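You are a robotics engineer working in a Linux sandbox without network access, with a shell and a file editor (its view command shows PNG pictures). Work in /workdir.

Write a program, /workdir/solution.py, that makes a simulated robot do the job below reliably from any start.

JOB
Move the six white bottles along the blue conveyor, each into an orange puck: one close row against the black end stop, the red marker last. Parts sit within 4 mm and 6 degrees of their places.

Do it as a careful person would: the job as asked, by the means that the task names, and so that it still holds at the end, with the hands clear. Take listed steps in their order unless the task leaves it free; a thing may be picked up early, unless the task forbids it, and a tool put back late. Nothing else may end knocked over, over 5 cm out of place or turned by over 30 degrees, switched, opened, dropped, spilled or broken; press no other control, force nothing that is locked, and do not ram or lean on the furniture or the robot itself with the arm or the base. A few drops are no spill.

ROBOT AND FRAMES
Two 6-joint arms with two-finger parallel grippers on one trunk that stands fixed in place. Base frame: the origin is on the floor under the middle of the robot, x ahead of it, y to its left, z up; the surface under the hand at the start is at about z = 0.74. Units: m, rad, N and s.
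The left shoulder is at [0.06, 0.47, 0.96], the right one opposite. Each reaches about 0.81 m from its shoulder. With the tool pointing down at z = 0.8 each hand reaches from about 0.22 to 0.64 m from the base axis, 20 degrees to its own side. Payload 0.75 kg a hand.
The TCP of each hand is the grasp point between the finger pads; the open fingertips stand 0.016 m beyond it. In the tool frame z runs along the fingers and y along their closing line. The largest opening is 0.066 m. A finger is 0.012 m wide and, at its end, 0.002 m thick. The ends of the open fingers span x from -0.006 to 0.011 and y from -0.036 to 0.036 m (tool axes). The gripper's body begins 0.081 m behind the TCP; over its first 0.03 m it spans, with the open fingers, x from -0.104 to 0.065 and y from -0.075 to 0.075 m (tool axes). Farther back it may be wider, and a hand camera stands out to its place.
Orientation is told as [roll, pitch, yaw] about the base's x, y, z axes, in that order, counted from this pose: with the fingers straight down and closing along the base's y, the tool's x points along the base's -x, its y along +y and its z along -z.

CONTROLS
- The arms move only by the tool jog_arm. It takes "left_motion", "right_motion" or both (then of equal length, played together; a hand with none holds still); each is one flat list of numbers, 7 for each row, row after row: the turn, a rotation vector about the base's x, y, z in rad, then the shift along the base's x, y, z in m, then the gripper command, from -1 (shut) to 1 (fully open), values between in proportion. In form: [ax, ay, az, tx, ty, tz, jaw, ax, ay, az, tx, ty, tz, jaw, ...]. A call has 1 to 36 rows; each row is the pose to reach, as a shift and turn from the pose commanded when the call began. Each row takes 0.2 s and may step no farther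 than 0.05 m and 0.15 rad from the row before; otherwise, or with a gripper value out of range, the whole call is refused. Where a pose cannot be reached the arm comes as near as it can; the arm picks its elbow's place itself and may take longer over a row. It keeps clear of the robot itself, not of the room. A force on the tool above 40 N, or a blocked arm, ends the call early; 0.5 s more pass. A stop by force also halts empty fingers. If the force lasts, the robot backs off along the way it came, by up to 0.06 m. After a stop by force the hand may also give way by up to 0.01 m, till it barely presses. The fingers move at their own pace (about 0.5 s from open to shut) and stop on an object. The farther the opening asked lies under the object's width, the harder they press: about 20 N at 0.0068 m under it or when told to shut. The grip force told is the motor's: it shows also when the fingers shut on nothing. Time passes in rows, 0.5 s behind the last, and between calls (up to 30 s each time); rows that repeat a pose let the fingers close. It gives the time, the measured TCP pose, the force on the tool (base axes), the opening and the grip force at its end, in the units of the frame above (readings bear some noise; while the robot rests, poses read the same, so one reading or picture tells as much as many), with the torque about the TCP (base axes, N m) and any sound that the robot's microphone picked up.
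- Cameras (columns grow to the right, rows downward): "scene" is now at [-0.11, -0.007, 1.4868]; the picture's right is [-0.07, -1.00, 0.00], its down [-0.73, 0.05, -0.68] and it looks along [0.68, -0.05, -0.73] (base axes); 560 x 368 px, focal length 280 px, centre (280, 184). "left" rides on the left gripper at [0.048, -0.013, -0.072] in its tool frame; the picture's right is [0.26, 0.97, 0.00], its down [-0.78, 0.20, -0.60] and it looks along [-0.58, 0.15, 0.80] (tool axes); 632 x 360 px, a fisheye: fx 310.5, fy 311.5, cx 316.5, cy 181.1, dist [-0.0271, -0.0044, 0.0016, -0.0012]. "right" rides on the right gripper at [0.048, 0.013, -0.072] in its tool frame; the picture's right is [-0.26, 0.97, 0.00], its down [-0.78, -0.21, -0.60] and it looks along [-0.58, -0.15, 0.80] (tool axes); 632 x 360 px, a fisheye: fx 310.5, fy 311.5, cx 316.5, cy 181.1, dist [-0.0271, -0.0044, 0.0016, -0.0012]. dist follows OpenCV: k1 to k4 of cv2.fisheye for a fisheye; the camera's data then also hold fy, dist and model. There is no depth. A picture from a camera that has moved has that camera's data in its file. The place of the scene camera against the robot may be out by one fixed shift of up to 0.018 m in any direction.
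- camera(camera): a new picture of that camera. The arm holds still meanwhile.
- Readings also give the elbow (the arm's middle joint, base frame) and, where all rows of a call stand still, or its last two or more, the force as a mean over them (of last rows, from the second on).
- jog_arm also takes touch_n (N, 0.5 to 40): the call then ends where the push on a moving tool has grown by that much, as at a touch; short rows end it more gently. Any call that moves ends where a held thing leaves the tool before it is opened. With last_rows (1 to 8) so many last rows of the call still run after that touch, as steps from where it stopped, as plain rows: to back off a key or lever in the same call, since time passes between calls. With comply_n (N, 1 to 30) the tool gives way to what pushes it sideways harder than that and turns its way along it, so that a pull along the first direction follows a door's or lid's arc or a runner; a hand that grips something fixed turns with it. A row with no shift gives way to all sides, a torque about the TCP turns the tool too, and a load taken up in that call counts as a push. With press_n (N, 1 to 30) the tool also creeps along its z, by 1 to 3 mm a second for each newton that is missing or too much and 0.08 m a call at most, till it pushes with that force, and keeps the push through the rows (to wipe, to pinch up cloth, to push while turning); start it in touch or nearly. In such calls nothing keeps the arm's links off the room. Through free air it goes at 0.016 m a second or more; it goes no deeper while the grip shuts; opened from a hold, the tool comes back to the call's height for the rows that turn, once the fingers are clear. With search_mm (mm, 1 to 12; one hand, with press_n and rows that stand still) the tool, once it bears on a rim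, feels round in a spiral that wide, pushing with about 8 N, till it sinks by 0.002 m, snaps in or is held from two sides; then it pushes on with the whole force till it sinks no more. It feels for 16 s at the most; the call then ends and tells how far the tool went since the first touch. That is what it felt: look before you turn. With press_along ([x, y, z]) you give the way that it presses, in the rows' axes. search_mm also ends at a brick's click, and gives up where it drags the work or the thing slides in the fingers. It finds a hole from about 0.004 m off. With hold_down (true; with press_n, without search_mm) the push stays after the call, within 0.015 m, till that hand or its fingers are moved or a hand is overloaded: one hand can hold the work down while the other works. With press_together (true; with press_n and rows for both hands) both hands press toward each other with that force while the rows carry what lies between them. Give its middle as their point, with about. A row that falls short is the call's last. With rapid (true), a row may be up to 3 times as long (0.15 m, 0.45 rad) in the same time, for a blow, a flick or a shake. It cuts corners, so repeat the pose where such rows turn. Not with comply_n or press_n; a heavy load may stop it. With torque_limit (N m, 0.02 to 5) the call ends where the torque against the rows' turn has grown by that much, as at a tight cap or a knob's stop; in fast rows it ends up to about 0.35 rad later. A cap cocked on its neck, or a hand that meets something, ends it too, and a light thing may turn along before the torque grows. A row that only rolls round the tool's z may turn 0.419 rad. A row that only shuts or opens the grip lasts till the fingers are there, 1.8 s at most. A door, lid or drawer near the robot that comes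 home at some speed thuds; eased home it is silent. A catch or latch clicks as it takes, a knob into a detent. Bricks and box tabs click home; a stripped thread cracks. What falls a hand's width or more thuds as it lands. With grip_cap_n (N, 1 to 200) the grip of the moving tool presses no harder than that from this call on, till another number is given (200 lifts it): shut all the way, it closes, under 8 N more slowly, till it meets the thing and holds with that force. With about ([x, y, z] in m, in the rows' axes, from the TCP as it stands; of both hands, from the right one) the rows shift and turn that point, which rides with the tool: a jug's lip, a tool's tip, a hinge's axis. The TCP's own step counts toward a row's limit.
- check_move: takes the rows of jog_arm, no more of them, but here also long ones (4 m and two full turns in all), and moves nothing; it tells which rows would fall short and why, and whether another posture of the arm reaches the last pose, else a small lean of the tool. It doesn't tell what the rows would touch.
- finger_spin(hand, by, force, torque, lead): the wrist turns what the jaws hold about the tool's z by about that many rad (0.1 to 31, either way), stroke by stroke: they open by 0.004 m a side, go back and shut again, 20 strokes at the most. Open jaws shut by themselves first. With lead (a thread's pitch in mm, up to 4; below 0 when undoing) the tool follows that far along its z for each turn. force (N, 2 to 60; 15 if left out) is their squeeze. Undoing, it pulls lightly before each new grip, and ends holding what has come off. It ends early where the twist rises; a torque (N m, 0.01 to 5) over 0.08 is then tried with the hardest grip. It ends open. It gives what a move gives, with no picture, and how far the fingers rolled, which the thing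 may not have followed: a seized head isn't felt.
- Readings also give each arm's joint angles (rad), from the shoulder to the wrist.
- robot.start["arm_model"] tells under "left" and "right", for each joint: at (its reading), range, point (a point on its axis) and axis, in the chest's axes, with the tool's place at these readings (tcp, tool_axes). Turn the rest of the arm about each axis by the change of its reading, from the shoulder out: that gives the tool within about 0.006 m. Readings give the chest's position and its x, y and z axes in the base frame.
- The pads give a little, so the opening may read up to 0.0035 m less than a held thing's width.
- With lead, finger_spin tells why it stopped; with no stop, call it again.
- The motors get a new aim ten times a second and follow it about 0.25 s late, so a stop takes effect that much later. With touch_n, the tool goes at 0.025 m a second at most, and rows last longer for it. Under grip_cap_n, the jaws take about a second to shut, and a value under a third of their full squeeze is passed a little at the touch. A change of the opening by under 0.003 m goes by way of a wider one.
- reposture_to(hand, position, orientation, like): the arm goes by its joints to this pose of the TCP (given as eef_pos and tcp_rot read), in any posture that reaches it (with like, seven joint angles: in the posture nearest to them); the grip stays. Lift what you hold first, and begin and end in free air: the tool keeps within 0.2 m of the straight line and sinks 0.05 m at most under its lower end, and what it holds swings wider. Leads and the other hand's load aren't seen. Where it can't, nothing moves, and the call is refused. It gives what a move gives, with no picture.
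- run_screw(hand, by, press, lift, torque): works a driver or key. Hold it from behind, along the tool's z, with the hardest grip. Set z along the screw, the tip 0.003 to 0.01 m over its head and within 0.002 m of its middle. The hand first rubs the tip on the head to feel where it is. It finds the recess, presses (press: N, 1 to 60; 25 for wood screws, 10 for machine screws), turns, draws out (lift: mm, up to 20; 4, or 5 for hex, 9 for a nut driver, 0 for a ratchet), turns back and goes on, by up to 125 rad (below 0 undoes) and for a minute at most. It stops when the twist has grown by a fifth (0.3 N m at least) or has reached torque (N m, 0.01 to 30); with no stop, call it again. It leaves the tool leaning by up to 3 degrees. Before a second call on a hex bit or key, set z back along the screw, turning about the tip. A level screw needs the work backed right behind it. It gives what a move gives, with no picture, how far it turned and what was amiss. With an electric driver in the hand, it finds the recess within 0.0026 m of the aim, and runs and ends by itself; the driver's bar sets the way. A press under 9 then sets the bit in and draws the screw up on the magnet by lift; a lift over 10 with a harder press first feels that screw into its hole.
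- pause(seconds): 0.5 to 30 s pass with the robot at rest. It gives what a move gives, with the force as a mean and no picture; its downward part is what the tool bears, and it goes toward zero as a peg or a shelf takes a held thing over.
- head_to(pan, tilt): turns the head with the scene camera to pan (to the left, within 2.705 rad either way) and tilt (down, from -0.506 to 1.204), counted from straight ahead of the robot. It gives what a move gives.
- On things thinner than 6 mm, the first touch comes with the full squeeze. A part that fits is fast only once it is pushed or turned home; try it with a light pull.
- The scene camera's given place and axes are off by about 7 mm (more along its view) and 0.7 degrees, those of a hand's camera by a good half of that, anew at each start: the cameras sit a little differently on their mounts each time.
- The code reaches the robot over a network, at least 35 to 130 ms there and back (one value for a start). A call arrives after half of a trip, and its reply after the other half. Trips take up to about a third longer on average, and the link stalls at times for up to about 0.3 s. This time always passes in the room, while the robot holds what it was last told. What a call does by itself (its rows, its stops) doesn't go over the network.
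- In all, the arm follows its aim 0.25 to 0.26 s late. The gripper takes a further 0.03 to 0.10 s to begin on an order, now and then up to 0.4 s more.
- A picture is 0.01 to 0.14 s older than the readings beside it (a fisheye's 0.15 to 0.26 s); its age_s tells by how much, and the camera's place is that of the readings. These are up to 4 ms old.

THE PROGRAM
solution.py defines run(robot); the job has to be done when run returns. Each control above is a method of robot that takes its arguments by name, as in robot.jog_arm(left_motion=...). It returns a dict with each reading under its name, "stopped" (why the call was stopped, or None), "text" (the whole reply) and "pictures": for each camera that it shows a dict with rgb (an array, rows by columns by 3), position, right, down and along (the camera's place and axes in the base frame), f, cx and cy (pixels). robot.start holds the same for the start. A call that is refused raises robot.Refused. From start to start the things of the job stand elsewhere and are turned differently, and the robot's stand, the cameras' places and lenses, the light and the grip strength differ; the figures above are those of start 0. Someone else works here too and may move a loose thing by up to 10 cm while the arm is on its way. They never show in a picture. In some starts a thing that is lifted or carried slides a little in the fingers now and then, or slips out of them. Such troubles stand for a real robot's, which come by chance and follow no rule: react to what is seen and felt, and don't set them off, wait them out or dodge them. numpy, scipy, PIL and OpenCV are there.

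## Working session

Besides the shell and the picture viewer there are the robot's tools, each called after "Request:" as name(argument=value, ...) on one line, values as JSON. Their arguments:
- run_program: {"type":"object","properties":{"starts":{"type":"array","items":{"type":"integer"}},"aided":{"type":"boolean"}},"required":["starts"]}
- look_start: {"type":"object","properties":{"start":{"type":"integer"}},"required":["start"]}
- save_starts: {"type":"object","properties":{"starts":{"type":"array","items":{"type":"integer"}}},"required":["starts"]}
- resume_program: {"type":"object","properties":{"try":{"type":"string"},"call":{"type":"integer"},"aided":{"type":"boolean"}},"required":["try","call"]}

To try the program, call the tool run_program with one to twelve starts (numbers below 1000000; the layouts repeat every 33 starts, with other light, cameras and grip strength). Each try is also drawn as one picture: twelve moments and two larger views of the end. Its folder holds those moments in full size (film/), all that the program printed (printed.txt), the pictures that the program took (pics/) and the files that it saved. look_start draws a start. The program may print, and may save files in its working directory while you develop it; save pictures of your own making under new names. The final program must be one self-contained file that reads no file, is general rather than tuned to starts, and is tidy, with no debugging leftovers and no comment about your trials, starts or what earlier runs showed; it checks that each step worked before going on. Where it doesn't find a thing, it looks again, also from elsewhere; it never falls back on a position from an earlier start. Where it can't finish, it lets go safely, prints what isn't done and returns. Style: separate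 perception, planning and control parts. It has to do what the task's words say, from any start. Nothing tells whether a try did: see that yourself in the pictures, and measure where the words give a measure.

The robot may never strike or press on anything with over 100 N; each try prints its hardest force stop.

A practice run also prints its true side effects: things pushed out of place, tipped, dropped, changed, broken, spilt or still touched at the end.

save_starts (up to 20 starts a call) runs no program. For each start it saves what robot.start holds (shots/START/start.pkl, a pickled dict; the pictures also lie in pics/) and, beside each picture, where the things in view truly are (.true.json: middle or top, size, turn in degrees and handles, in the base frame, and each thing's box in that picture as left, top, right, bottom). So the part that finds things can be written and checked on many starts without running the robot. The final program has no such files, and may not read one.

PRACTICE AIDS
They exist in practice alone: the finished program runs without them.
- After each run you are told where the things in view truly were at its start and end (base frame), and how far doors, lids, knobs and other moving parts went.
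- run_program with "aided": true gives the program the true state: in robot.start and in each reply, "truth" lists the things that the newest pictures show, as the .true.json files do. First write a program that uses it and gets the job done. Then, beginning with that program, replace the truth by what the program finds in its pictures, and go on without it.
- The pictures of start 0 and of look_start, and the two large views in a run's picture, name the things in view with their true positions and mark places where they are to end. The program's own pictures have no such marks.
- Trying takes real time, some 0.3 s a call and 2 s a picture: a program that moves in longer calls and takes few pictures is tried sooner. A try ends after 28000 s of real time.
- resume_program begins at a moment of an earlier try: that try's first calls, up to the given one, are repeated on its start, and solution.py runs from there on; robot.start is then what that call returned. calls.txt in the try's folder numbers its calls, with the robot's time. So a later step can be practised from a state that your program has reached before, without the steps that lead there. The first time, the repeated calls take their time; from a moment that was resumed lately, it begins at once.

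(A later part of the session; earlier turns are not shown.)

Request:
run_program(starts=[0,1,2,3,5,6], aided=true)

```text
start 0: the program ran to its end; ended at 270 s after 186 calls; force stops 0; side effects: none; picture: runs/008_start0/film.png
truly, at the start (base frame, m): orange puck middle [0.384, -0.291, 0.754], turned 86.0 degrees; white bottle middle [0.567, 0.035, 0.85], turned -62.0 degrees; orange puck middle [0.442, -0.155, 0.754], turned 56.0 degrees; white bottle middle [0.564, 0.087, 0.85], turned -53.0 degrees; orange puck middle [0.349, -0.218, 0.754], turned -86.0 degrees; white bottle middle [0.566, 0.139, 0.85], turned -60.0 degrees; orange puck middle [0.315, -0.141, 0.754], turned 158.0 degrees; white bottle middle [0.564, 0.191, 0.85], turned -112.0 degrees; orange puck middle [0.314, -0.059, 0.754], turned -169.0 degrees; white bottle middle [0.565, 0.243, 0.85], turned -90.0 degrees; orange puck middle [0.425, -0.007, 0.754], turned -33.0 degrees; white bottle middle [0.567, 0.295, 0.85], turned -61.0 degrees; red lot marker middle [0.328, 0.102, 0.788], turned 108.0 degrees
truly, at the end (base frame, m): orange puck middle [0.566, -0.465, 0.816], turned 137.0 degrees; white bottle middle [0.567, 0.035, 0.85], turned -62.0 degrees; orange puck middle [0.563, -0.267, 0.816], turned 59.0 degrees; white bottle middle [0.564, 0.087, 0.85], turned -53.0 degrees; orange puck middle [0.567, -0.416, 0.816], turned -169.0 degrees; white bottle middle [0.566, 0.139, 0.85], turned -60.0 degrees; orange puck middle [0.565, -0.366, 0.816], turned 157.0 degrees; white bottle middle [0.564, 0.191, 0.85], turned -112.0 degrees; orange puck middle [0.563, -0.317, 0.816], turned 180.0 degrees; white bottle middle [0.565, 0.243, 0.85], turned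 -90.0 degrees; orange puck middle [0.566, -0.215, 0.816], turned -37.0 degrees; white bottle middle [0.565, -0.215, 0.856], turned -118.0 degrees; red lot marker middle [0.328, 0.102, 0.788], turned 108.0 degrees
done

start 1: the program ran to its end; ended at 94 s after 55 calls; force stops 0; side effects: pk puck2 is still touched; picture: runs/008_start1/film.png
truly, at the start (base frame, m): orange puck middle [0.406, -0.251, 0.754], turned -39.0 degrees; white bottle middle [0.617, 0.185, 0.85], turned -62.0 degrees; orange puck middle [0.426, -0.167, 0.754], turned -19.0 degrees; white bottle middle [0.614, 0.237, 0.85], turned -53.0 degrees; orange puck middle [0.445, -0.036, 0.754], turned -7.0 degrees; white bottle middle [0.616, 0.289, 0.85], turned -60.0 degrees; orange puck middle [0.534, 0.03, 0.754], turned 135.0 degrees; white bottle middle [0.614, 0.341, 0.85], turned -112.0 degrees; orange puck middle [0.486, 0.13, 0.754], turned 41.0 degrees; white bottle middle [0.615, 0.393, 0.85], turned -90.0 degrees; orange puck middle [0.386, 0.091, 0.754], turned -94.0 degrees; white bottle middle [0.617, 0.445, 0.85], turned -61.0 degrees; red lot marker middle [0.409, 0.254, 0.788], turned 175.0 degrees
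truly, at the end (base frame, m): orange puck middle [0.617, -0.315, 0.816], turned -7.0 degrees; white bottle middle [0.617, 0.185, 0.85], turned -62.0 degrees; orange puck middle [0.615, -0.266, 0.816], turned -78.0 degrees; white bottle middle [0.614, 0.237, 0.85], turned -53.0 degrees; orange puck middle [0.615, -0.212, 0.841], turned -80.0 degrees; white bottle middle [0.616, 0.289, 0.85], turned -60.0 degrees; orange puck middle [0.534, 0.03, 0.754], turned 135.0 degrees; white bottle middle [0.614, 0.341, 0.85], turned -112.0 degrees; orange puck middle [0.486, 0.13, 0.754], turned 41.0 degrees; white bottle middle [0.615, 0.393, 0.85], turned -90.0 degrees; orange puck middle [0.386, 0.091, 0.754], turned -94.0 degrees; white bottle middle [0.617, 0.445, 0.85], turned -61.0 degrees; red lot marker middle [0.409, 0.254, 0.788], turned 175.0 degrees; leaflet middle [0.788, -0.021, 0.873], turned -80.0 degrees
done

start 2: the program ran to its end; ended at 452 s after 272 calls; force stops 0; side effects: pk bottle2 is still touched; picture: runs/008_start2/film.png
truly, at the start (base frame, m): orange puck middle [0.362, -0.166, 0.754], turned 90.0 degrees; white bottle middle [0.567, 0.135, 0.85], turned -62.0 degrees; orange puck middle [0.46, -0.232, 0.754], turned -97.0 degrees; white bottle middle [0.564, 0.187, 0.85], turned -53.0 degrees; orange puck middle [0.488, -0.094, 0.754], turned -100.0 degrees; white bottle middle [0.566, 0.239, 0.85], turned -60.0 degrees; orange puck middle [0.39, -0.081, 0.754], turned -156.0 degrees; white bottle middle [0.564, 0.291, 0.85], turned -112.0 degrees; orange puck middle [0.31, 0.022, 0.754], turned 9.0 degrees; white bottle middle [0.565, 0.343, 0.85], turned -90.0 degrees; orange puck middle [0.451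, 0.08, 0.754], turned -60.0 degrees; white bottle middle [0.567, 0.395, 0.85], turned -61.0 degrees; red lot marker middle [0.463, 0.175, 0.788], turned -6.0 degrees
truly, at the end (base frame, m): orange puck middle [0.564, -0.365, 0.816], turned 117.0 degrees; white bottle middle [0.567, 0.135, 0.85], turned -62.0 degrees; orange puck middle [0.565, -0.316, 0.816], turned -71.0 degrees; white bottle middle [0.564, 0.187, 0.85], turned -53.0 degrees; orange puck middle [0.563, -0.167, 0.816], turned -49.0 degrees; white bottle middle [0.544, -0.128, 0.878], turned -64.0 degrees; orange puck middle [0.563, -0.266, 0.816], turned -153.0 degrees; white bottle middle [0.563, -0.216, 0.856], turned -169.0 degrees; orange puck middle [0.563, -0.216, 0.816], turned -9.0 degrees; white bottle middle [0.563, -0.166, 0.856], turned -168.0 degrees; orange puck middle [0.567, -0.101, 0.816], turned -79.0 degrees; white bottle middle [0.568, -0.101, 0.856], turned -146.0 degrees; red lot marker middle [0.463, 0.175, 0.788], turned -6.0 degrees; leaflet middle [0.782, 0.102, 0.873], turned -90.0 degrees
done

start 3: the program ran to its end; ended at 34 s after 18 calls; force stops 2, the hardest at 40 N; side effects: none; picture: runs/008_start3/film.png
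truly, at the start (base frame, m): orange puck middle [0.456, -0.248, 0.754], turned 26.0 degrees; white bottle middle [0.617, 0.185, 0.85], turned -62.0 degrees; orange puck middle [0.542, -0.11, 0.754], turned -5.0 degrees; white bottle middle [0.614, 0.237, 0.85], turned -53.0 degrees; orange puck middle [0.481, -0.007, 0.754], turned 1.0 degrees; white bottle middle [0.616, 0.289, 0.85], turned -60.0 degrees; orange puck middle [0.36, 0.04, 0.754], turned -4.0 degrees; white bottle middle [0.614, 0.341, 0.85], turned -112.0 degrees; orange puck middle [0.489, 0.112, 0.754], turned -36.0 degrees; white bottle middle [0.615, 0.393, 0.85], turned -90.0 degrees; orange puck middle [0.393, 0.213, 0.754], turned 169.0 degrees; white bottle middle [0.617, 0.445, 0.85], turned -61.0 degrees; red lot marker middle [0.495, 0.305, 0.788], turned -36.0 degrees
truly, at the end (base frame, m): orange puck middle [0.456, -0.248, 0.754], turned 26.0 degrees; white bottle middle [0.617, 0.185, 0.85], turned -62.0 degrees; orange puck middle [0.542, -0.11, 0.754], turned -5.0 degrees; white bottle middle [0.614, 0.237, 0.85], turned -53.0 degrees; orange puck middle [0.481, -0.007, 0.754], turned 1.0 degrees; white bottle middle [0.616, 0.289, 0.85], turned -60.0 degrees; orange puck middle [0.36, 0.04, 0.754], turned -4.0 degrees; white bottle middle [0.614, 0.341, 0.85], turned -112.0 degrees; orange puck middle [0.489, 0.112, 0.754], turned -36.0 degrees; white bottle middle [0.615, 0.393, 0.85], turned -90.0 degrees; orange puck middle [0.393, 0.213, 0.754], turned 169.0 degrees; white bottle middle [0.617, 0.445, 0.85], turned -61.0 degrees; red lot marker middle [0.495, 0.305, 0.788], turned -36.0 degrees
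done

start 5: the program ran to its end; ended at 440 s after 265 calls; force stops 0; side effects: pk bottle1 is still touched; picture: runs/008_start5/film.png
truly, at the start (base frame, m): orange puck middle [0.328, -0.246, 0.754], turned 24.0 degrees; white bottle middle [0.567, 0.135, 0.85], turned -62.0 degrees; orange puck middle [0.493, -0.184, 0.754], turned -81.0 degrees; white bottle middle [0.564, 0.187, 0.85], turned -53.0 degrees; orange puck middle [0.341, 0.046, 0.754], turned -147.0 degrees; white bottle middle [0.566, 0.239, 0.85], turned -60.0 degrees; orange puck middle [0.415, -0.079, 0.754], turned -114.0 degrees; white bottle middle [0.564, 0.291, 0.85], turned -112.0 degrees; orange puck middle [0.497, 0.041, 0.754], turned -73.0 degrees; white bottle middle [0.565, 0.343, 0.85], turned -90.0 degrees; orange puck middle [0.419, 0.178, 0.754], turned 20.0 degrees; white bottle middle [0.567, 0.395, 0.85], turned -61.0 degrees; red lot marker middle [0.451, 0.257, 0.788], turned -172.0 degrees; leaflet middle [0.744, -0.065, 0.873], turned -94.0 degrees
truly, at the end (base frame, m): orange puck middle [0.564, -0.365, 0.816], turned 67.0 degrees; white bottle middle [0.567, 0.135, 0.85], turned -62.0 degrees; orange puck middle [0.565, -0.316, 0.816], turned -127.0 degrees; white bottle middle [0.556, -0.18, 0.953], turned -124.0 degrees; orange puck middle [0.563, -0.216, 0.816], turned -161.0 degrees; white bottle middle [0.563, -0.215, 0.856], turned -116.0 degrees; orange puck middle [0.563, -0.266, 0.816], turned -109.0 degrees; white bottle middle [0.567, -0.164, 0.855], turned -163.0 degrees; orange puck middle [0.567, -0.164, 0.816], turned -140.0 degrees; white bottle middle [0.564, -0.115, 0.856], turned -160.0 degrees; orange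 puck middle [0.564, -0.115, 0.816], turned -14.0 degrees; white bottle middle [0.567, 0.395, 0.85], turned -61.0 degrees; red lot marker middle [0.451, 0.257, 0.788], turned -172.0 degrees; leaflet middle [0.744, -0.065, 0.873], turned -94.0 degrees
done

start 6: the program ran to its end; ended at 177 s after 102 calls; force stops 0; side effects: pk puck4 is still touched; pk puck4 does not stay where it was left; picture: runs/008_start6/film.png
truly, at the start (base frame, m): orange puck middle [0.478, -0.173, 0.754], turned -39.0 degrees; white bottle middle [0.617, 0.235, 0.85], turned -62.0 degrees; orange puck middle [0.543, -0.069, 0.754], turned 14.0 degrees; white bottle middle [0.614, 0.287, 0.85], turned -53.0 degrees; orange puck middle [0.454, 0.075, 0.754], turned 114.0 degrees; white bottle middle [0.616, 0.339, 0.85], turned -60.0 degrees; orange puck middle [0.541, 0.034, 0.754], turned 159.0 degrees; white bottle middle [0.614, 0.391, 0.85], turned -112.0 degrees; orange puck middle [0.453, 0.171, 0.754], turned 154.0 degrees; white bottle middle [0.615, 0.443, 0.85], turned -90.0 degrees; orange puck middle [0.526, 0.281, 0.754], turned 163.0 degrees; white bottle middle [0.617, 0.495, 0.85], turned -61.0 degrees; red lot marker middle [0.308, 0.184, 0.788], turned -34.0 degrees
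truly, at the end (base frame, m): orange puck middle [0.613, -0.265, 0.816], turned -5.0 degrees; white bottle middle [0.617, 0.235, 0.85], turned -62.0 degrees; orange puck middle [0.615, -0.216, 0.816], turned -39.0 degrees; white bottle middle [0.614, 0.287, 0.85], turned -53.0 degrees; orange puck middle [0.613, -0.166, 0.816], turned 119.0 degrees; white bottle middle [0.616, 0.339, 0.85], turned -60.0 degrees; orange puck middle [0.615, -0.117, 0.816], turned -164.0 degrees; white bottle middle [0.614, 0.391, 0.85], turned -112.0 degrees; orange puck middle [0.614, -0.065, 0.835], turned 157.0 degrees; white bottle middle [0.615, 0.443, 0.85], turned -90.0 degrees; orange puck middle [0.526, 0.281, 0.754], turned 163.0 degrees; white bottle middle [0.617, 0.495, 0.85], turned -61.0 degrees; red lot marker middle [0.308, 0.184, 0.788], turned -34.0 degrees; leaflet middle [0.823, 0.135, 0.873], turned -94.0 degrees
done
```

```bash
cd /workdir; for d in runs/008*; do echo $d; grep -E "TROUBLE|STOPPED|Error|^calls" $d/out.txt | cut -c1-200; done
```

```text
runs/008_start0
TROUBLE puck 2 is not seen where it was set down
TROUBLE puck 5 is not where it was
TROUBLE a puck is not to be seen
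TROUBLE a puck is not to be seen
TROUBLE a puck is not to be seen
TROUBLE a puck is not to be seen
calls 187 pictures 41 real 441 cpu 25
runs/008_start1
TROUBLE puck 4 is not where it was
TROUBLE puck 4 sits badly in the fingers
    raise RuntimeError("still holding")
RuntimeError: still holding
calls 56 pictures 17 real 154 cpu 10
runs/008_start2
TROUBLE puck 4 is not seen where it was set down
TROUBLE a puck is not to be seen
TROUBLE bottle 5 does not go in
    raise RuntimeError("still holding")
RuntimeError: still holding
calls 273 pictures 59 real 777 cpu 39
runs/008_start3
   STOPPED 15 stopped in row 4 (right hand): the force on the tool passed its limit at 40 N (the readings are from after the stop); the commanded pose is now the measured one
TROUBLE the right arm stopped: stopped in row 4 (right hand): the force on the tool passed its limit at 40 N (the readings are from after the stop); the commanded pose is now the measured one
   STOPPED 18 stopped in row 5 (right hand): the force on the tool passed its limit at 40 N (the readings are from after the stop); the commanded pose is now the measured one
calls 19 pictures 6 real 50 cpu 3
runs/008_start5
TROUBLE puck 2 is not where it was
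TROUBLE puck 2 is not seen where it was set down
TROUBLE puck 4 is not where it was
TROUBLE puck 4 is not where it was
TROUBLE puck 4 is not seen where it was set down
TROUBLE bottle 2 sits badly in the fingers
    raise RuntimeError("still holding")
RuntimeError: still holding
calls 266 pictures 67 real 737 cpu 42
runs/008_start6
TROUBLE puck 1 sits badly in the fingers
    raise RuntimeError("still holding")
RuntimeError: still holding
calls 103 pictures 23 real 280 cpu 16
```

```bash
cd /workdir; cat runs/008_start2/out.txt | cut -c1-170 | grep -v "^    \|Traceback"
```

```text
   5 look scene CCCCCCCCCCCCC [582.1, -396.1, 802.0]
   7 look left ........CC.CC [575.0, -393.6, 802.0]
   9 look left CCCCCCCC.C.C. [571.3, -391.3, 802.0]
   12 look right CC.C..CCC.... [566.2, -393.1, 802.0]
   14 look right ............. [562.8, -390.7, 802.0]
14 puck 2 [358.6, -164.2, 740.0] -> ('right', [562.8, -361.2, 802.0], 0.65, [46.0, 72.0, 0.0])
   16 look right ..CCCCC...... [562.8, -389.8, 802.0]
   settle [0.9, 0.6, 1.0] [0.9, 0.6, 1.0] 0 
   gripped 0.0489 23.8 true [362, -165, 754] t0 err [-3.2, 1.2, 0.0]
   20 look right ..C.......... [563.7, -388.8, 802.1]
   held shift [0.1, -0.2, -1.2] turn [-0.1, 0.6, 0.0] lean 0.7 true [564, -360, 842] t1 err [-0.9, 2.3, -0.6]
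   settle [1.0, 0.9, 2.1] [0.6, -0.3, 1.5] 1 true [564, -357, 830] t0 err [-1.0, 2.5, 0.1]
   lower [-1.3, 0.0, -1.0] true [564, -357, 821] t0 err [-1.7, 2.2, 0.0] [0.2, 0.1, 2.8]
   28 look right ..C.......... [563.8, -388.5, 802.1]
   placed true [564, -365, 816] t0 err [-1.4, 2.4, 0.1] was true [564, -365, 818] t0 err [-1.4, 2.4, -0.1]
28 puck 5 [457.7, -228.7, 740.0] -> ('right', [563.5, -310.1, 802.1], 0.51, [21.0, 48.0, 0.0])
   30 look right .....C....... [563.6, -388.5, 802.1]
   settle [0.1, 1.2, 0.2] [0.8, 0.2, 1.3] 2 
   gripped 0.049 23.8 true [460, -230, 755] t0 err [-3.0, 1.4, -1.0]
   36 look right ..C..C....... [563.6, -388.4, 802.1]
   held shift [-1.1, -0.1, -1.2] turn [-0.1, 0.2, -0.0] lean 0.1 true [565, -310, 842] t0 err [-1.6, 2.3, 0.3]
   settle [0.1, 0.5, 0.9] [0.1, 0.5, 0.9] 0 true [564, -311, 831] t0 err [-0.7, 3.0, -0.3]
   lower [-0.7, -0.8, -1.0] true [564, -311, 821] t0 err [-1.2, 2.7, 0.1] [1.2, 0.5, 2.4]
   43 look right ..C..C....... [563.7, -388.6, 802.1]
   placed true [565, -316, 816] t0 err [-1.7, 3.3, 0.1] was true [565, -315, 819] t0 err [-1.7, 2.1, 0.6]
43 puck 4 [387.7, -78.3, 740.0] -> ('right', [563.4, -260.2, 802.1], 0.55, [50.0, 53.0, 0.0])
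   45 look right .C.CC........ [563.7, -388.5, 802.1]
   settle [0.6, 1.1, 1.3] [-0.3, 0.1, 0.5] 1 
   gripped 0.0488 24.1 true [392, -79, 756] t0 err [-4.1, 0.3, -2.0]
   50 look right ....CC....... [563.7, -388.5, 802.1]
   held shift [-2.1, -0.1, -2.0] turn [0.0, -0.1, -0.0] lean 0.2 true [566, -261, 843] t0 err [-1.8, 2.9, -0.5]
   settle [2.0, 1.4, 1.8] [-0.1, 0.5, 1.1] 2 true [564, -261, 830] t0 err [-0.6, 2.8, 0.5]
   lower [-1.5, -0.6, -2.6] true [563, -261, 820] t0 err [-1.1, 2.8, -0.5] [-5.9, -2.6, 1.8]
   59 look right .....C....... [563.7, -388.5, 802.1]
TROUBLE puck 4 is not seen where it was set down
   60 look right ....CC....... [563.9, -388.6, 802.1]
   65 look right ....CCC...... [564.0, -388.6, 802.1]
   66 look right ....CCC...... [564.0, -388.6, 802.1]
66 puck 1 [306.9, 24.8, 740.0] -> ('right', [563.5, -210.2, 802.1], 0.48, [63.0, 47.0, 0.0])
   68 look right CC.C..C...... [564.0, -388.6, 802.1]
   settle [1.5, 2.2, 3.1] [-0.3, -0.6, -1.1] 2 
   gripped 0.0484 24.4 true [309, 21, 754] t0 err [-2.7, 4.0, 0.0]
   74 look right .C..CCC...... [564.0, -388.7, 802.1]
   held shift [1.4, -0.1, -0.8] turn [-0.1, 0.5, 0.0] lean 0.5 true [563, -211, 840] t0 err [-1.0, 2.6, 0.3]
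   settle [0.2, 0.2, 1.0] [0.2, 0.2, 1.0] 0 true [565, -211, 830] t0 err [-1.6, 3.1, 0.6]
   lower [-0.5, -0.6, -1.3] true [564, -211, 820] t0 err [-0.9, 2.6, 0.8] [0.9, 0.6, 3.3]
   81 look right .C..CCC...... [564.2, -388.7, 802.1]
   placed true [564, -216, 816] t0 err [-1.6, 2.9, 0.1] was true [564, -216, 816] t0 err [-1.4, 2.2, 1.0]
81 puck 6 [486.1, -91.4, 740.0] -> ('right', [563.5, -160.6, 802.1], 0.89, [2.0, 52.0, 5.0])
   83 look right ......C...... [564.1, -388.7, 802.1]
   settle [0.3, 0.0, 0.1] [0.3, 0.0, 0.1] 0 
   gripped 0.0481 24.3 true [489, -94, 754] t0 err [-2.8, 2.6, 0.0]
   87 look right .C..C.C...... [564.1, -388.7, 802.1]
   held shift [-0.9, -0.1, -0.2] turn [-0.0, -0.1, -0.0] lean 0.3 true [564, -162, 839] t1 err [-1.1, 3.5, -0.5]
   settle [0.5, 0.5, 1.4] [0.5, 0.5, 1.4] 0 true [564, -162, 830] t1 err [-0.9, 3.4, 0.1]
   lower [0.2, -0.6, -1.2] true [565, -162, 821] t1 err [-1.3, 3.3, -0.2] [-0.4, 0.4, 1.7]
   94 look right .C..C.C...... [564.2, -388.7, 802.1]
   placed true [564, -167, 816] t0 err [-1.4, 3.5, 0.0] was true [563, -167, 817] t0 err [-0.7, 3.3, 0.3]
94 puck 3 [449.0, 83.4, 739.8] -> ('right', [563.5, -111.0, 802.1], 1.76, [55.0, 55.0, 25.0])
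   96 look right C..C...C.CCCC [564.2, -388.6, 802.0]
   settle [0.4, -0.3, 0.2] [0.4, -0.3, 0.2] 0 
   gripped 0.0493 23.8 true [452, 81, 754] t0 err [-2.7, 2.4, -0.2]
   100 look right ...C..C...... [564.2, -388.6, 802.0]
   held shift [-1.4, -0.2, -0.4] turn [-0.0, -0.6, -0.0] lean 0.3 true [565, -113, 838] t0 err [-1.2, 3.4, 0.4]
   settle [1.2, 0.4, 2.3] [0.1, -0.7, 0.6] 1 true [564, -112, 831] t1 err [-0.6, 3.9, -0.1]
   lower [-1.6, -0.5, -2.7] true [563, -113, 819] t1 err [-1.0, 3.7, 0.3] [-0.6, 0.0, 1.1]
   108 look right ...C..C...... [564.2, -388.7, 802.0]
   placed true [563, -117, 816] t0 err [-0.7, 3.7, 0.0] was true [563, -117, 816] t0 err [-1.0, 3.2, 0.8]
108 bottle 4 [566.9, 400.8, 801.8] -> ('left', [385.0, 50.0, 740.0], 0.0, [-8.0, -52.0, 0.0])
   111 look left .........CCCC [564.3, -388.7, 801.9]
   settle [-0.8, -0.4, 0.8] [-0.8, -0.4, 0.8] 0 
   gripped 0.027 23.8 true [566, 395, 850] t0 err [-0.9, 5.4, -0.2]
   116 look left C.........C.. [564.3, -388.7, 802.0]
   held shift [0.8, -0.6, -0.2] turn [0.5, 0.2, 0.0] lean 0.6 true [383, 47, 799] t1 err [-2.1, 3.4, 1.1]
   lower [-0.1, -2.1, -1.3] true [387, 45, 788] t0 err [-2.1, 3.1, 1.7] [-2.0, 3.8, 0.8]
   121 look left C......CC.C.. [564.4, -388.8, 801.9]
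   placed true [388, 44, 788] t0 err [-2.1, 3.5, 0.0] was true [387, 45, 788] t0 err [-2.1, 3.1, 1.7]
121 bottle 4 [385.9, 47.5, 740.0] -> ('right', [562.3, -113.4, 807.0], 0.1, [58.0, 35.0, 15.0])
   124 look right C......CCCCCC [564.4, -388.8, 801.9]
   settle [-0.4, -0.4, 0.4] [-0.4, -0.4, 0.4] 0 
   gripped 0.0275 24.5 true [388, 45, 788] t0 err [-2.0, 2.5, 0.1]
   128 look right C.....C...C.. [564.4, -388.8, 801.9]
   held shift [0.7, 0.0, -0.7] turn [-0.2, 0.8, 0.0] lean 1.2 true [563, -119, 886] t0 err [-0.6, 3.7, -0.1]
   settle [0.8, 1.1, 4.7] [-0.1, 0.3, 0.8] 6 true [563, -116, 879] t1 err [-0.6, 2.3, 0.7]
   lower [0.0, 0.3, 2.2] true [563, -116, 873] t1 err [-0.7, 2.8, 0.2] [12.2, 8.7, -0.4]
   140 look right CC.CC.C...C.. [564.5, -388.8, 801.9]
   placed true [563, -116, 856] t0 err [1.0, 3.5, -0.9] was true [563, -116, 873] t1 err [-0.7, 2.8, 0.2]
140 bottle 6 [563.1, 347.7, 802.0] -> ('left', [370.0, 35.0, 740.0], 0.0, [-4.0, -55.0, 0.0])
   143 look left .......C.C.CC [564.5, -388.8, 801.8]
   settle [0.4, -0.1, 0.9] [0.4, -0.1, 0.9] 0 
   gripped 0.0271 24.5 true [564, 342, 850] t0 err [-1.0, 5.2, 0.0]
   147 look left C.......C...C [564.5, -388.8, 801.8]
   held shift [2.5, -0.0, 0.6] turn [0.1, 0.5, -0.0] lean 0.8 true [371, 34, 798] t1 err [-3.0, 3.6, 0.5]
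   lower [-1.3, 1.8, -1.8] true [372, 34, 788] t0 err [-3.1, 2.6, 1.2] [0.4, 0.8, 4.9]
   152 look left C......CC...C [564.6, -388.9, 801.8]
   placed true [372, 33, 788] t0 err [-2.5, 3.4, 0.0] was true [372, 34, 788] t0 err [-3.1, 2.6, 1.2]
152 bottle 6 [369.5, 36.4, 740.0] -> ('right', [562.8, -164.1, 807.0], 0.05, [59.0, 31.0, 10.0])
   155 look right C..C...CCC.CC [564.5, -388.9, 801.8]
   settle [-0.7, -0.1, 0.1] [-0.7, -0.1, 0.1] 0 
   gripped 0.0273 23.7 true [373, 33, 788] t0 err [-2.9, 3.0, 0.1]
   159 look right .C.CCC....C.C [564.5, -388.8, 801.7]
   held shift [0.6, 0.3, -0.2] turn [-0.4, 0.8, 0.1] lean 1.2 true [562, -168, 886] t0 err [0.3, 3.4, 0.1]
   settle [0.7, 0.8, 4.1] [0.3, -0.4, -0.3] 1 true [562, -167, 880] t1 err [0.4, 3.2, 0.8]
   lower [-0.7, 0.4, -4.3] true [562, -167, 866] t1 err [0.2, 3.3, 0.6] [1.7, -0.7, 2.6]
   166 look right ...CCC....C.C [564.7, -388.6, 801.7]
   placed true [563, -166, 856] t0 err [0.1, 3.2, -1.0] was true [562, -167, 866] t1 err [0.2, 3.3, 0.6]
166 bottle 3 [562.6, 295.4, 802.1] -> ('left', [370.0, 35.0, 740.0], 0.0, [-29.0, -55.0, 0.0])
   169 look left .......CCC.C. [564.7, -388.6, 801.7]
   settle [0.7, -0.7, 0.5] [0.7, -0.7, 0.5] 0 
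   gripped 0.0268 24.6 true [564, 291, 850] t0 err [-1.5, 4.6, 0.1]
   173 look left C.......CC... [564.7, -388.6, 801.7]
   held shift [0.7, -0.4, 0.1] turn [0.4, 0.1, -0.0] lean 0.4 true [371, 33, 798] t1 err [-2.1, 3.3, 0.7]
   lower [0.2, 1.8, -1.7] true [372, 34, 788] t1 err [-1.7, 2.7, 1.3] [1.4, -1.5, 4.6]
   178 look left C......CCC... [564.8, -388.7, 801.7]
   placed true [372, 34, 788] t0 err [-1.7, 3.1, 0.0] was true [372, 34, 788] t1 err [-1.7, 2.7, 1.3]
178 bottle 3 [370.3, 37.1, 740.0] -> ('right', [562.9, -213.3, 806.9], 0.05, [59.0, 27.0, 10.0])
   181 look right C..C...CCC.C. [564.8, -388.7, 801.7]
   settle [-1.3, -1.2, 0.1] [-0.3, 0.5, 1.4] 2 
   gripped 0.0272 24.6 true [372, 33, 788] t0 err [-1.2, 3.7, 0.1]
   187 look right .CCCCCC..CC.C [564.8, -388.5, 801.6]
   held shift [1.9, 0.1, -0.5] turn [-0.2, 0.9, 0.0] lean 1.4 true [561, -218, 887] t1 err [0.6, 3.2, -0.3]
   settle [0.9, 0.0, 3.3] [-0.2, 0.3, -0.0] 4 true [563, -216, 881] t0 err [0.5, 2.5, -0.6]
   lower [0.1, -0.6, 1.8] true [563, -217, 873] t1 err [0.2, 3.1, -0.4] [8.8, 4.2, -0.4]
   197 look right .MCCCCC..CC.C [564.8, -388.5, 801.6]
   placed true [563, -216, 856] t0 err [0.6, 2.8, -1.1] was true [563, -217, 873] t1 err [0.2, 3.1, -0.4]
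TROUBLE a puck is not to be seen
   198 look right ..C.CC...CC.C [564.8, -388.4, 801.6]
   203 look right ..CCCCC..CC.C [564.8, -388.4, 801.6]
   204 look right C.CCCCC..CC.C [564.8, -388.4, 801.6]
204 bottle 5 [564.9, 243.0, 802.2] -> ('left', [370.0, -25.0, 740.0], 0.05, [-24.0, -58.0, 10.0])
   207 look left .......CC..C. [564.8, -388.4, 801.6]
   settle [-0.3, -1.1, 0.7] [-0.3, -1.1, 0.7] 0 
   gripped 0.0272 23.7 true [567, 239, 850] t1 err [-1.9, 4.4, 0.2]
   211 look left ...........C. [564.8, -388.4, 801.6]
   held shift [-0.9, -1.1, 0.5] turn [0.8, -0.0, -0.1] lean 0.8 true [370, -28, 798] t1 err [-1.6, 3.1, 0.6]
   lower [0.5, 1.1, -2.0] true [372, -26, 788] t0 err [-1.4, 2.0, 1.0] [2.6, -4.0, 3.8]
   216 look left ..C.CC.....C. [564.9, -388.5, 801.6]
   placed true [373, -28, 788] t0 err [-1.5, 2.8, 0.0] was true [372, -26, 788] t0 err [-1.4, 2.0, 1.0]
216 bottle 5 [371.5, -25.2, 740.0] -> ('right', [544.4, -134.2, 806.6], 2.03, [55.0, 85.0, 15.0])
   219 look right C......CC..C. [564.9, -388.4, 801.6]
   settle [-0.4, -0.5, -0.1] [-0.4, -0.5, -0.1] 0 
   gripped 0.0274 23.8 true [374, -27, 788] t0 err [-2.6, 2.0, 0.1]
   223 look right .......CC..C. [564.9, -388.5, 801.5]
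   held shift [-0.5, 0.2, -1.2] turn [-0.3, 0.7, 0.1] lean 1.2 true [540, -129, 887] t1 err [-1.3, 3.6, 0.2]
   settle [1.9, 1.0, 1.2] [-0.0, 1.3, 0.3] 6 true [541, -130, 879] t0 err [-0.7, 4.0, 0.8]
   lower [1.4, 1.9, 7.8] true [542, -128, 878] t0 err [-0.6, 4.5, 0.4] [6.0, 3.4, 12.8]
   233 look right .......CC..C. [565.0, -388.5, 801.5]
   held shift [1.8, 0.3, -0.6] turn [-0.2, 1.2, 0.1] lean 1.4 true [541, -130, 887] t1 err [-1.1, 3.7, 1.1]
   settle [0.1, 0.9, 1.1] [-0.4, -0.0, 0.5] 1 true [542, -128, 879] t1 err [-1.3, 2.8, 0.6]
   lower [1.1, 2.0, 7.8] true [542, -128, 878] t1 err [-0.8, 4.3, 0.4] [4.8, 3.2, 11.9]
   238 look right .......CC..C. [565.0, -388.5, 801.5]
   held shift [1.4, 0.0, -0.8] turn [-0.1, 0.9, 0.0] lean 1.4 true [540, -130, 885] t1 err [-1.2, 3.3, 1.0]
   settle [1.4, 0.3, 0.9] [0.3, 0.1, -0.9] 1 true [543, -128, 880] t1 err [-1.9, 2.8, 1.0]
   lower [0.6, 2.8, 8.3] true [543, -127, 878] t0 err [-1.1, 4.1, 0.9] [4.0, 2.4, 12.2]
   243 look right .......CC..C. [565.0, -388.5, 801.5]
   held shift [1.9, 0.1, -0.8] turn [-0.1, 1.2, 0.0] lean 1.8 true [541, -130, 886] t1 err [-1.9, 3.0, 0.8]
   settle [0.8, 0.8, 0.9] [0.2, -0.1, -0.1] 1 true [540, -128, 879] t1 err [-1.0, 2.9, 1.2]
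   lower [0.8, 3.0, 8.2] true [541, -127, 878] t0 err [-1.4, 4.3, 0.8] [-8.9, -5.3, 6.6]
   248 look right .......CC..C. [565.0, -388.5, 801.5]
   held shift [2.0, 0.1, -0.7] turn [-0.1, 1.6, 0.0] lean 2.0 true [539, -129, 886] t1 err [-1.5, 3.6, 1.1]
   settle [0.9, 0.8, 0.6] [-0.6, -0.1, 0.7] 3 true [543, -127, 878] t0 err [-1.6, 3.0, 1.4]
   lower [2.6, 3.1, 8.7] true [544, -126, 878] t1 err [-1.0, 4.5, 1.3] [-1.5, -0.8, 8.6]
   255 look right .......CC..C. [565.0, -388.5, 801.5]
   held shift [2.8, 0.2, -1.2] turn [-0.1, 2.0, 0.0] lean 2.3 true [540, -130, 885] t2 err [-2.0, 3.1, 1.5]
   settle [2.7, 2.5, 1.4] [0.1, -0.5, 0.3] 4 true [541, -130, 878] t1 err [-1.4, 4.3, 1.8]
   lower [2.8, 2.6, 8.9] true [543, -128, 878] t0 err [-0.9, 3.8, 1.5] [4.4, 1.3, 11.3]
   263 look right .......CC..C. [565.0, -388.5, 801.5]
   held shift [1.8, 0.2, -0.8] turn [-0.1, 1.4, 0.0] lean 2.0 true [541, -129, 883] t1 err [-2.1, 3.2, 1.6]
   settle [0.3, 0.0, 0.1] [0.3, 0.0, 0.1] 0 true [541, -127, 878] t1 err [-1.6, 3.0, 2.0]
   lower [1.7, 2.5, 8.7] true [542, -125, 878] t1 err [-0.9, 2.9, 1.3] [1.2, 0.8, 10.8]
   267 look right .......CC..C. [565.0, -388.5, 801.5]
   held shift [1.0, 0.1, -0.5] turn [-0.1, 0.7, 0.0] lean 1.1 true [542, -129, 885] t0 err [-2.4, 2.6, 1.9]
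   settle [1.1, 0.5, -1.1] [-0.2, 0.5, 0.6] 3 true [543, -129, 878] t1 err [-1.9, 2.6, 1.5]
   lower [1.6, 2.1, 8.5] true [544, -128, 878] t1 err [-1.6, 3.4, 1.1] [2.7, 0.5, 11.6]
TROUBLE bottle 5 does not go in
  File "solution.py", line 1358, in run
  File "solution.py", line 1325, in step
  File "solution.py", line 1300, in bring
  File "solution.py", line 1325, in <lambda>
  File "solution.py", line 1240, in set_in_puck
  File "solution.py", line 1214, in thread
<run_path>.Trouble: bottle 5 does not go in

During handling of the above exception, another exception occurred:

  File "solution.py", line 1436, in run
  File "solution.py", line 1370, in run
  File "solution.py", line 1365, in run
  File "solution.py", line 1339, in recover
RuntimeError: still holding

calls 273 pictures 59 real 777 cpu 39
```

```bash
cd /workdir; cat runs/008_start3/out.txt | cut -c1-170 | head -12;  cat runs/008_start5/out.txt | cut -c1-170 | grep -v "^    \|Traceback" | tail -75
```

```text
   5 look scene CCCCCCCCCCCCC [653.6, -351.2, 802.0]
   7 look left .........C..C [635.9, -347.5, 802.0]
   9 look left ..C.CCC.C.C.C [629.4, -343.6, 802.0]
   12 look right ..CC.CC...... [623.8, -345.7, 801.9]
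   14 look right ............. [617.2, -345.2, 801.9]
14 puck 1 [457.0, -250.8, 740.0] -> ('right', [617.3, -315.7, 801.9], 0.61, [29.0, 65.0, 0.0])
   STOPPED 15 stopped in row 4 (right hand): the force on the tool passed its limit at 40 N (the readings are from after the stop); the commanded pose is now the measured
TROUBLE the right arm stopped: stopped in row 4 (right hand): the force on the tool passed its limit at 40 N (the readings are from after the stop); the commanded pose is
   16 look right ............. [617.3, -345.3, 801.9]
   STOPPED 18 stopped in row 5 (right hand): the force on the tool passed its limit at 40 N (the readings are from after the stop); the commanded pose is now the measured
Traceback (most recent call last):
  File "solution.py", line 1358, in run
   188 look right .C...C...C... [561.5, -392.0, 801.6]
188 bottle 1 [560.5, 291.0, 802.1] -> ('left', [370.0, 35.0, 740.0], 0.0, [-30.0, -55.0, 0.0])
   191 look left .......CC.CCC [561.5, -391.9, 801.5]
   settle [-0.0, -0.3, 0.8] [-0.0, -0.3, 0.8] 0 
   gripped 0.0271 33.0 true [564, 291, 850] t0 err [-3.2, 0.8, 0.1]
   195 look left .......C...CC [561.5, -391.9, 801.5]
   held shift [0.6, -0.5, -0.0] turn [0.4, -0.4, 0.0] lean 0.3 true [372, 34, 801] t1 err [-3.5, -0.2, -2.1]
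   lower [-0.1, 0.6, -2.0] true [373, 35, 791] t0 err [-3.1, 0.5, -2.0] [0.9, -0.8, 1.4]
   200 look left .......CC..CC [561.4, -391.9, 801.5]
   placed true [373, 36, 788] t0 err [-3.8, -0.1, -0.0] was true [373, 35, 791] t0 err [-3.1, 0.5, -2.0]
200 bottle 1 [369.2, 35.9, 740.0] -> ('right', [561.6, -166.1, 806.8], 0.05, [59.0, 31.0, 10.0])
   203 look right C......CC.CCC [561.4, -391.9, 801.5]
   settle [0.8, -0.0, -0.2] [0.8, -0.0, -0.2] 0 
   gripped 0.0271 32.9 true [373, 36, 788] t0 err [-4.1, 0.1, 0.0]
   207 look right .C.CC.CC.C... [561.5, -391.7, 801.5]
   held shift [0.4, -0.1, -0.5] turn [-0.0, 0.5, 0.0] lean 0.9 true [565, -168, 887] t1 err [-2.8, 0.2, -0.7]
   settle [0.2, 0.6, 3.4] [-2.3, -1.4, 0.1] 6 true [566, -164, 881] t1 err [-2.4, -0.9, -0.9]
   lower [1.2, 0.9, -3.1] true [565, -165, 868] t1 err [-2.4, -0.3, -0.3] [10.4, 6.0, -2.4]
   219 look right .C.CC.CC.C... [561.5, -391.7, 801.5]
   placed true [568, -164, 856] t0 err [-2.9, -0.3, -1.2] was true [565, -165, 868] t1 err [-2.4, -0.3, -0.3]
219 bottle 4 [563.2, 238.9, 802.3] -> ('left', [415.0, 5.0, 740.0], 0.05, [-25.0, -53.0, 10.0])
   222 look left ........C.CCC [561.5, -391.7, 801.4]
   settle [0.6, -0.4, 0.4] [0.6, -0.4, 0.4] 0 
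   gripped 0.027 32.8 true [566, 239, 850] t0 err [-2.8, 0.6, 0.2]
   226 look left .C........CCC [561.5, -391.7, 801.4]
   held shift [0.8, -0.4, -0.5] turn [0.4, 0.3, -0.1] lean 0.7 true [416, 5, 802] t1 err [-2.7, -1.0, -1.3]
   lower [-0.8, 1.2, -2.3] true [418, 6, 790] t0 err [-3.5, -0.1, -1.3] [1.9, -1.0, 1.2]
   231 look left .C..C.....CCC [561.5, -391.7, 801.4]
   placed true [417, 6, 788] t0 err [-2.8, -0.3, -0.0] was true [418, 6, 790] t0 err [-3.5, -0.1, -1.3]
231 bottle 4 [414.2, 5.7, 740.0] -> ('right', [559.4, -216.4, 806.9], 0.05, [53.0, 27.0, 10.0])
   234 look right ...C....C.CCC [561.4, -391.7, 801.4]
   settle [0.6, -0.7, 0.4] [0.6, -0.7, 0.4] 0 
   gripped 0.027 33.5 true [417, 7, 788] t0 err [-4.0, -0.5, 0.0]
   238 look right ..C...CC.CC.. [561.4, -391.2, 801.4]
   held shift [0.6, -0.2, 0.2] turn [-0.0, 0.7, -0.0] lean 1.0 true [561, -215, 888] t0 err [-2.1, -1.1, -0.3]
   settle [0.1, 0.5, 3.6] [-0.6, 0.0, 0.5] 2 true [562, -215, 880] t1 err [-2.3, -1.4, -0.1]
   lower [-0.3, 0.2, -0.7] true [562, -215, 871] t1 err [-2.9, -1.2, -0.7] [1.9, 0.3, 2.1]
   246 look right ..C.C.CC.CC.. [561.4, -391.1, 801.3]
   placed true [563, -215, 856] t0 err [-2.8, -1.0, -1.1] was true [562, -215, 871] t1 err [-2.9, -1.2, -0.7]
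246 bottle 2 [561.2, 186.5, 802.4] -> ('left', [415.0, 5.0, 740.0], 0.05, [-29.0, -53.0, 10.0])
   249 look left ........C..CC [561.5, -391.1, 801.3]
   settle [0.6, 0.4, 1.0] [0.6, 0.4, 1.0] 0 
   gripped 0.0272 33.1 true [563, 187, 850] t0 err [-2.4, -1.2, 0.4]
   253 look left ...C....C..CC [561.4, -391.1, 801.3]
   held shift [0.6, 0.7, -0.6] turn [-0.2, 0.2, 0.0] lean 0.3 true [417, 3, 804] t1 err [-3.0, -0.7, -1.5]
   lower [-1.1, 1.4, -3.0] true [417, 7, 790] t0 err [-2.9, -0.8, -2.0] [-0.2, 0.6, 0.6]
   258 look left ...C....C..CC [561.4, -391.2, 801.4]
   placed true [418, 6, 788] t0 err [-3.5, -1.1, -0.0] was true [417, 7, 790] t0 err [-2.9, -0.8, -2.0]
258 bottle 2 [414.5, 4.9, 740.0] -> ('right', [541.8, -180.8, 806.3], 1.26, [53.0, 1.0, 25.0])
   261 look right ...C....C..CC [561.4, -391.0, 801.4]
   settle [0.7, 0.3, 0.2] [0.7, 0.3, 0.2] 0 
   gripped 0.0271 33.0 true [418, 6, 788] t0 err [-4.1, -0.7, 0.1]
   265 look right ..C...C.M.... [561.4, -391.0, 801.4]
   265 look right ..C...C...... [561.4, -391.0, 801.4]
TROUBLE bottle 2 sits badly in the fingers
  File "solution.py", line 1358, in run
  File "solution.py", line 1325, in step
  File "solution.py", line 1300, in bring
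  File "solution.py", line 1325, in <lambda>
  File "solution.py", line 1240, in set_in_puck
  File "solution.py", line 1208, in thread
  File "solution.py", line 1412, in g
  File "solution.py", line 1195, in inspect_load
<run_path>.Trouble: bottle 2 sits badly in the fingers

During handling of the above exception, another exception occurred:

  File "solution.py", line 1436, in run
  File "solution.py", line 1370, in run
  File "solution.py", line 1365, in run
  File "solution.py", line 1339, in recover
RuntimeError: still holding

calls 266 pictures 67 real 737 cpu 42
```

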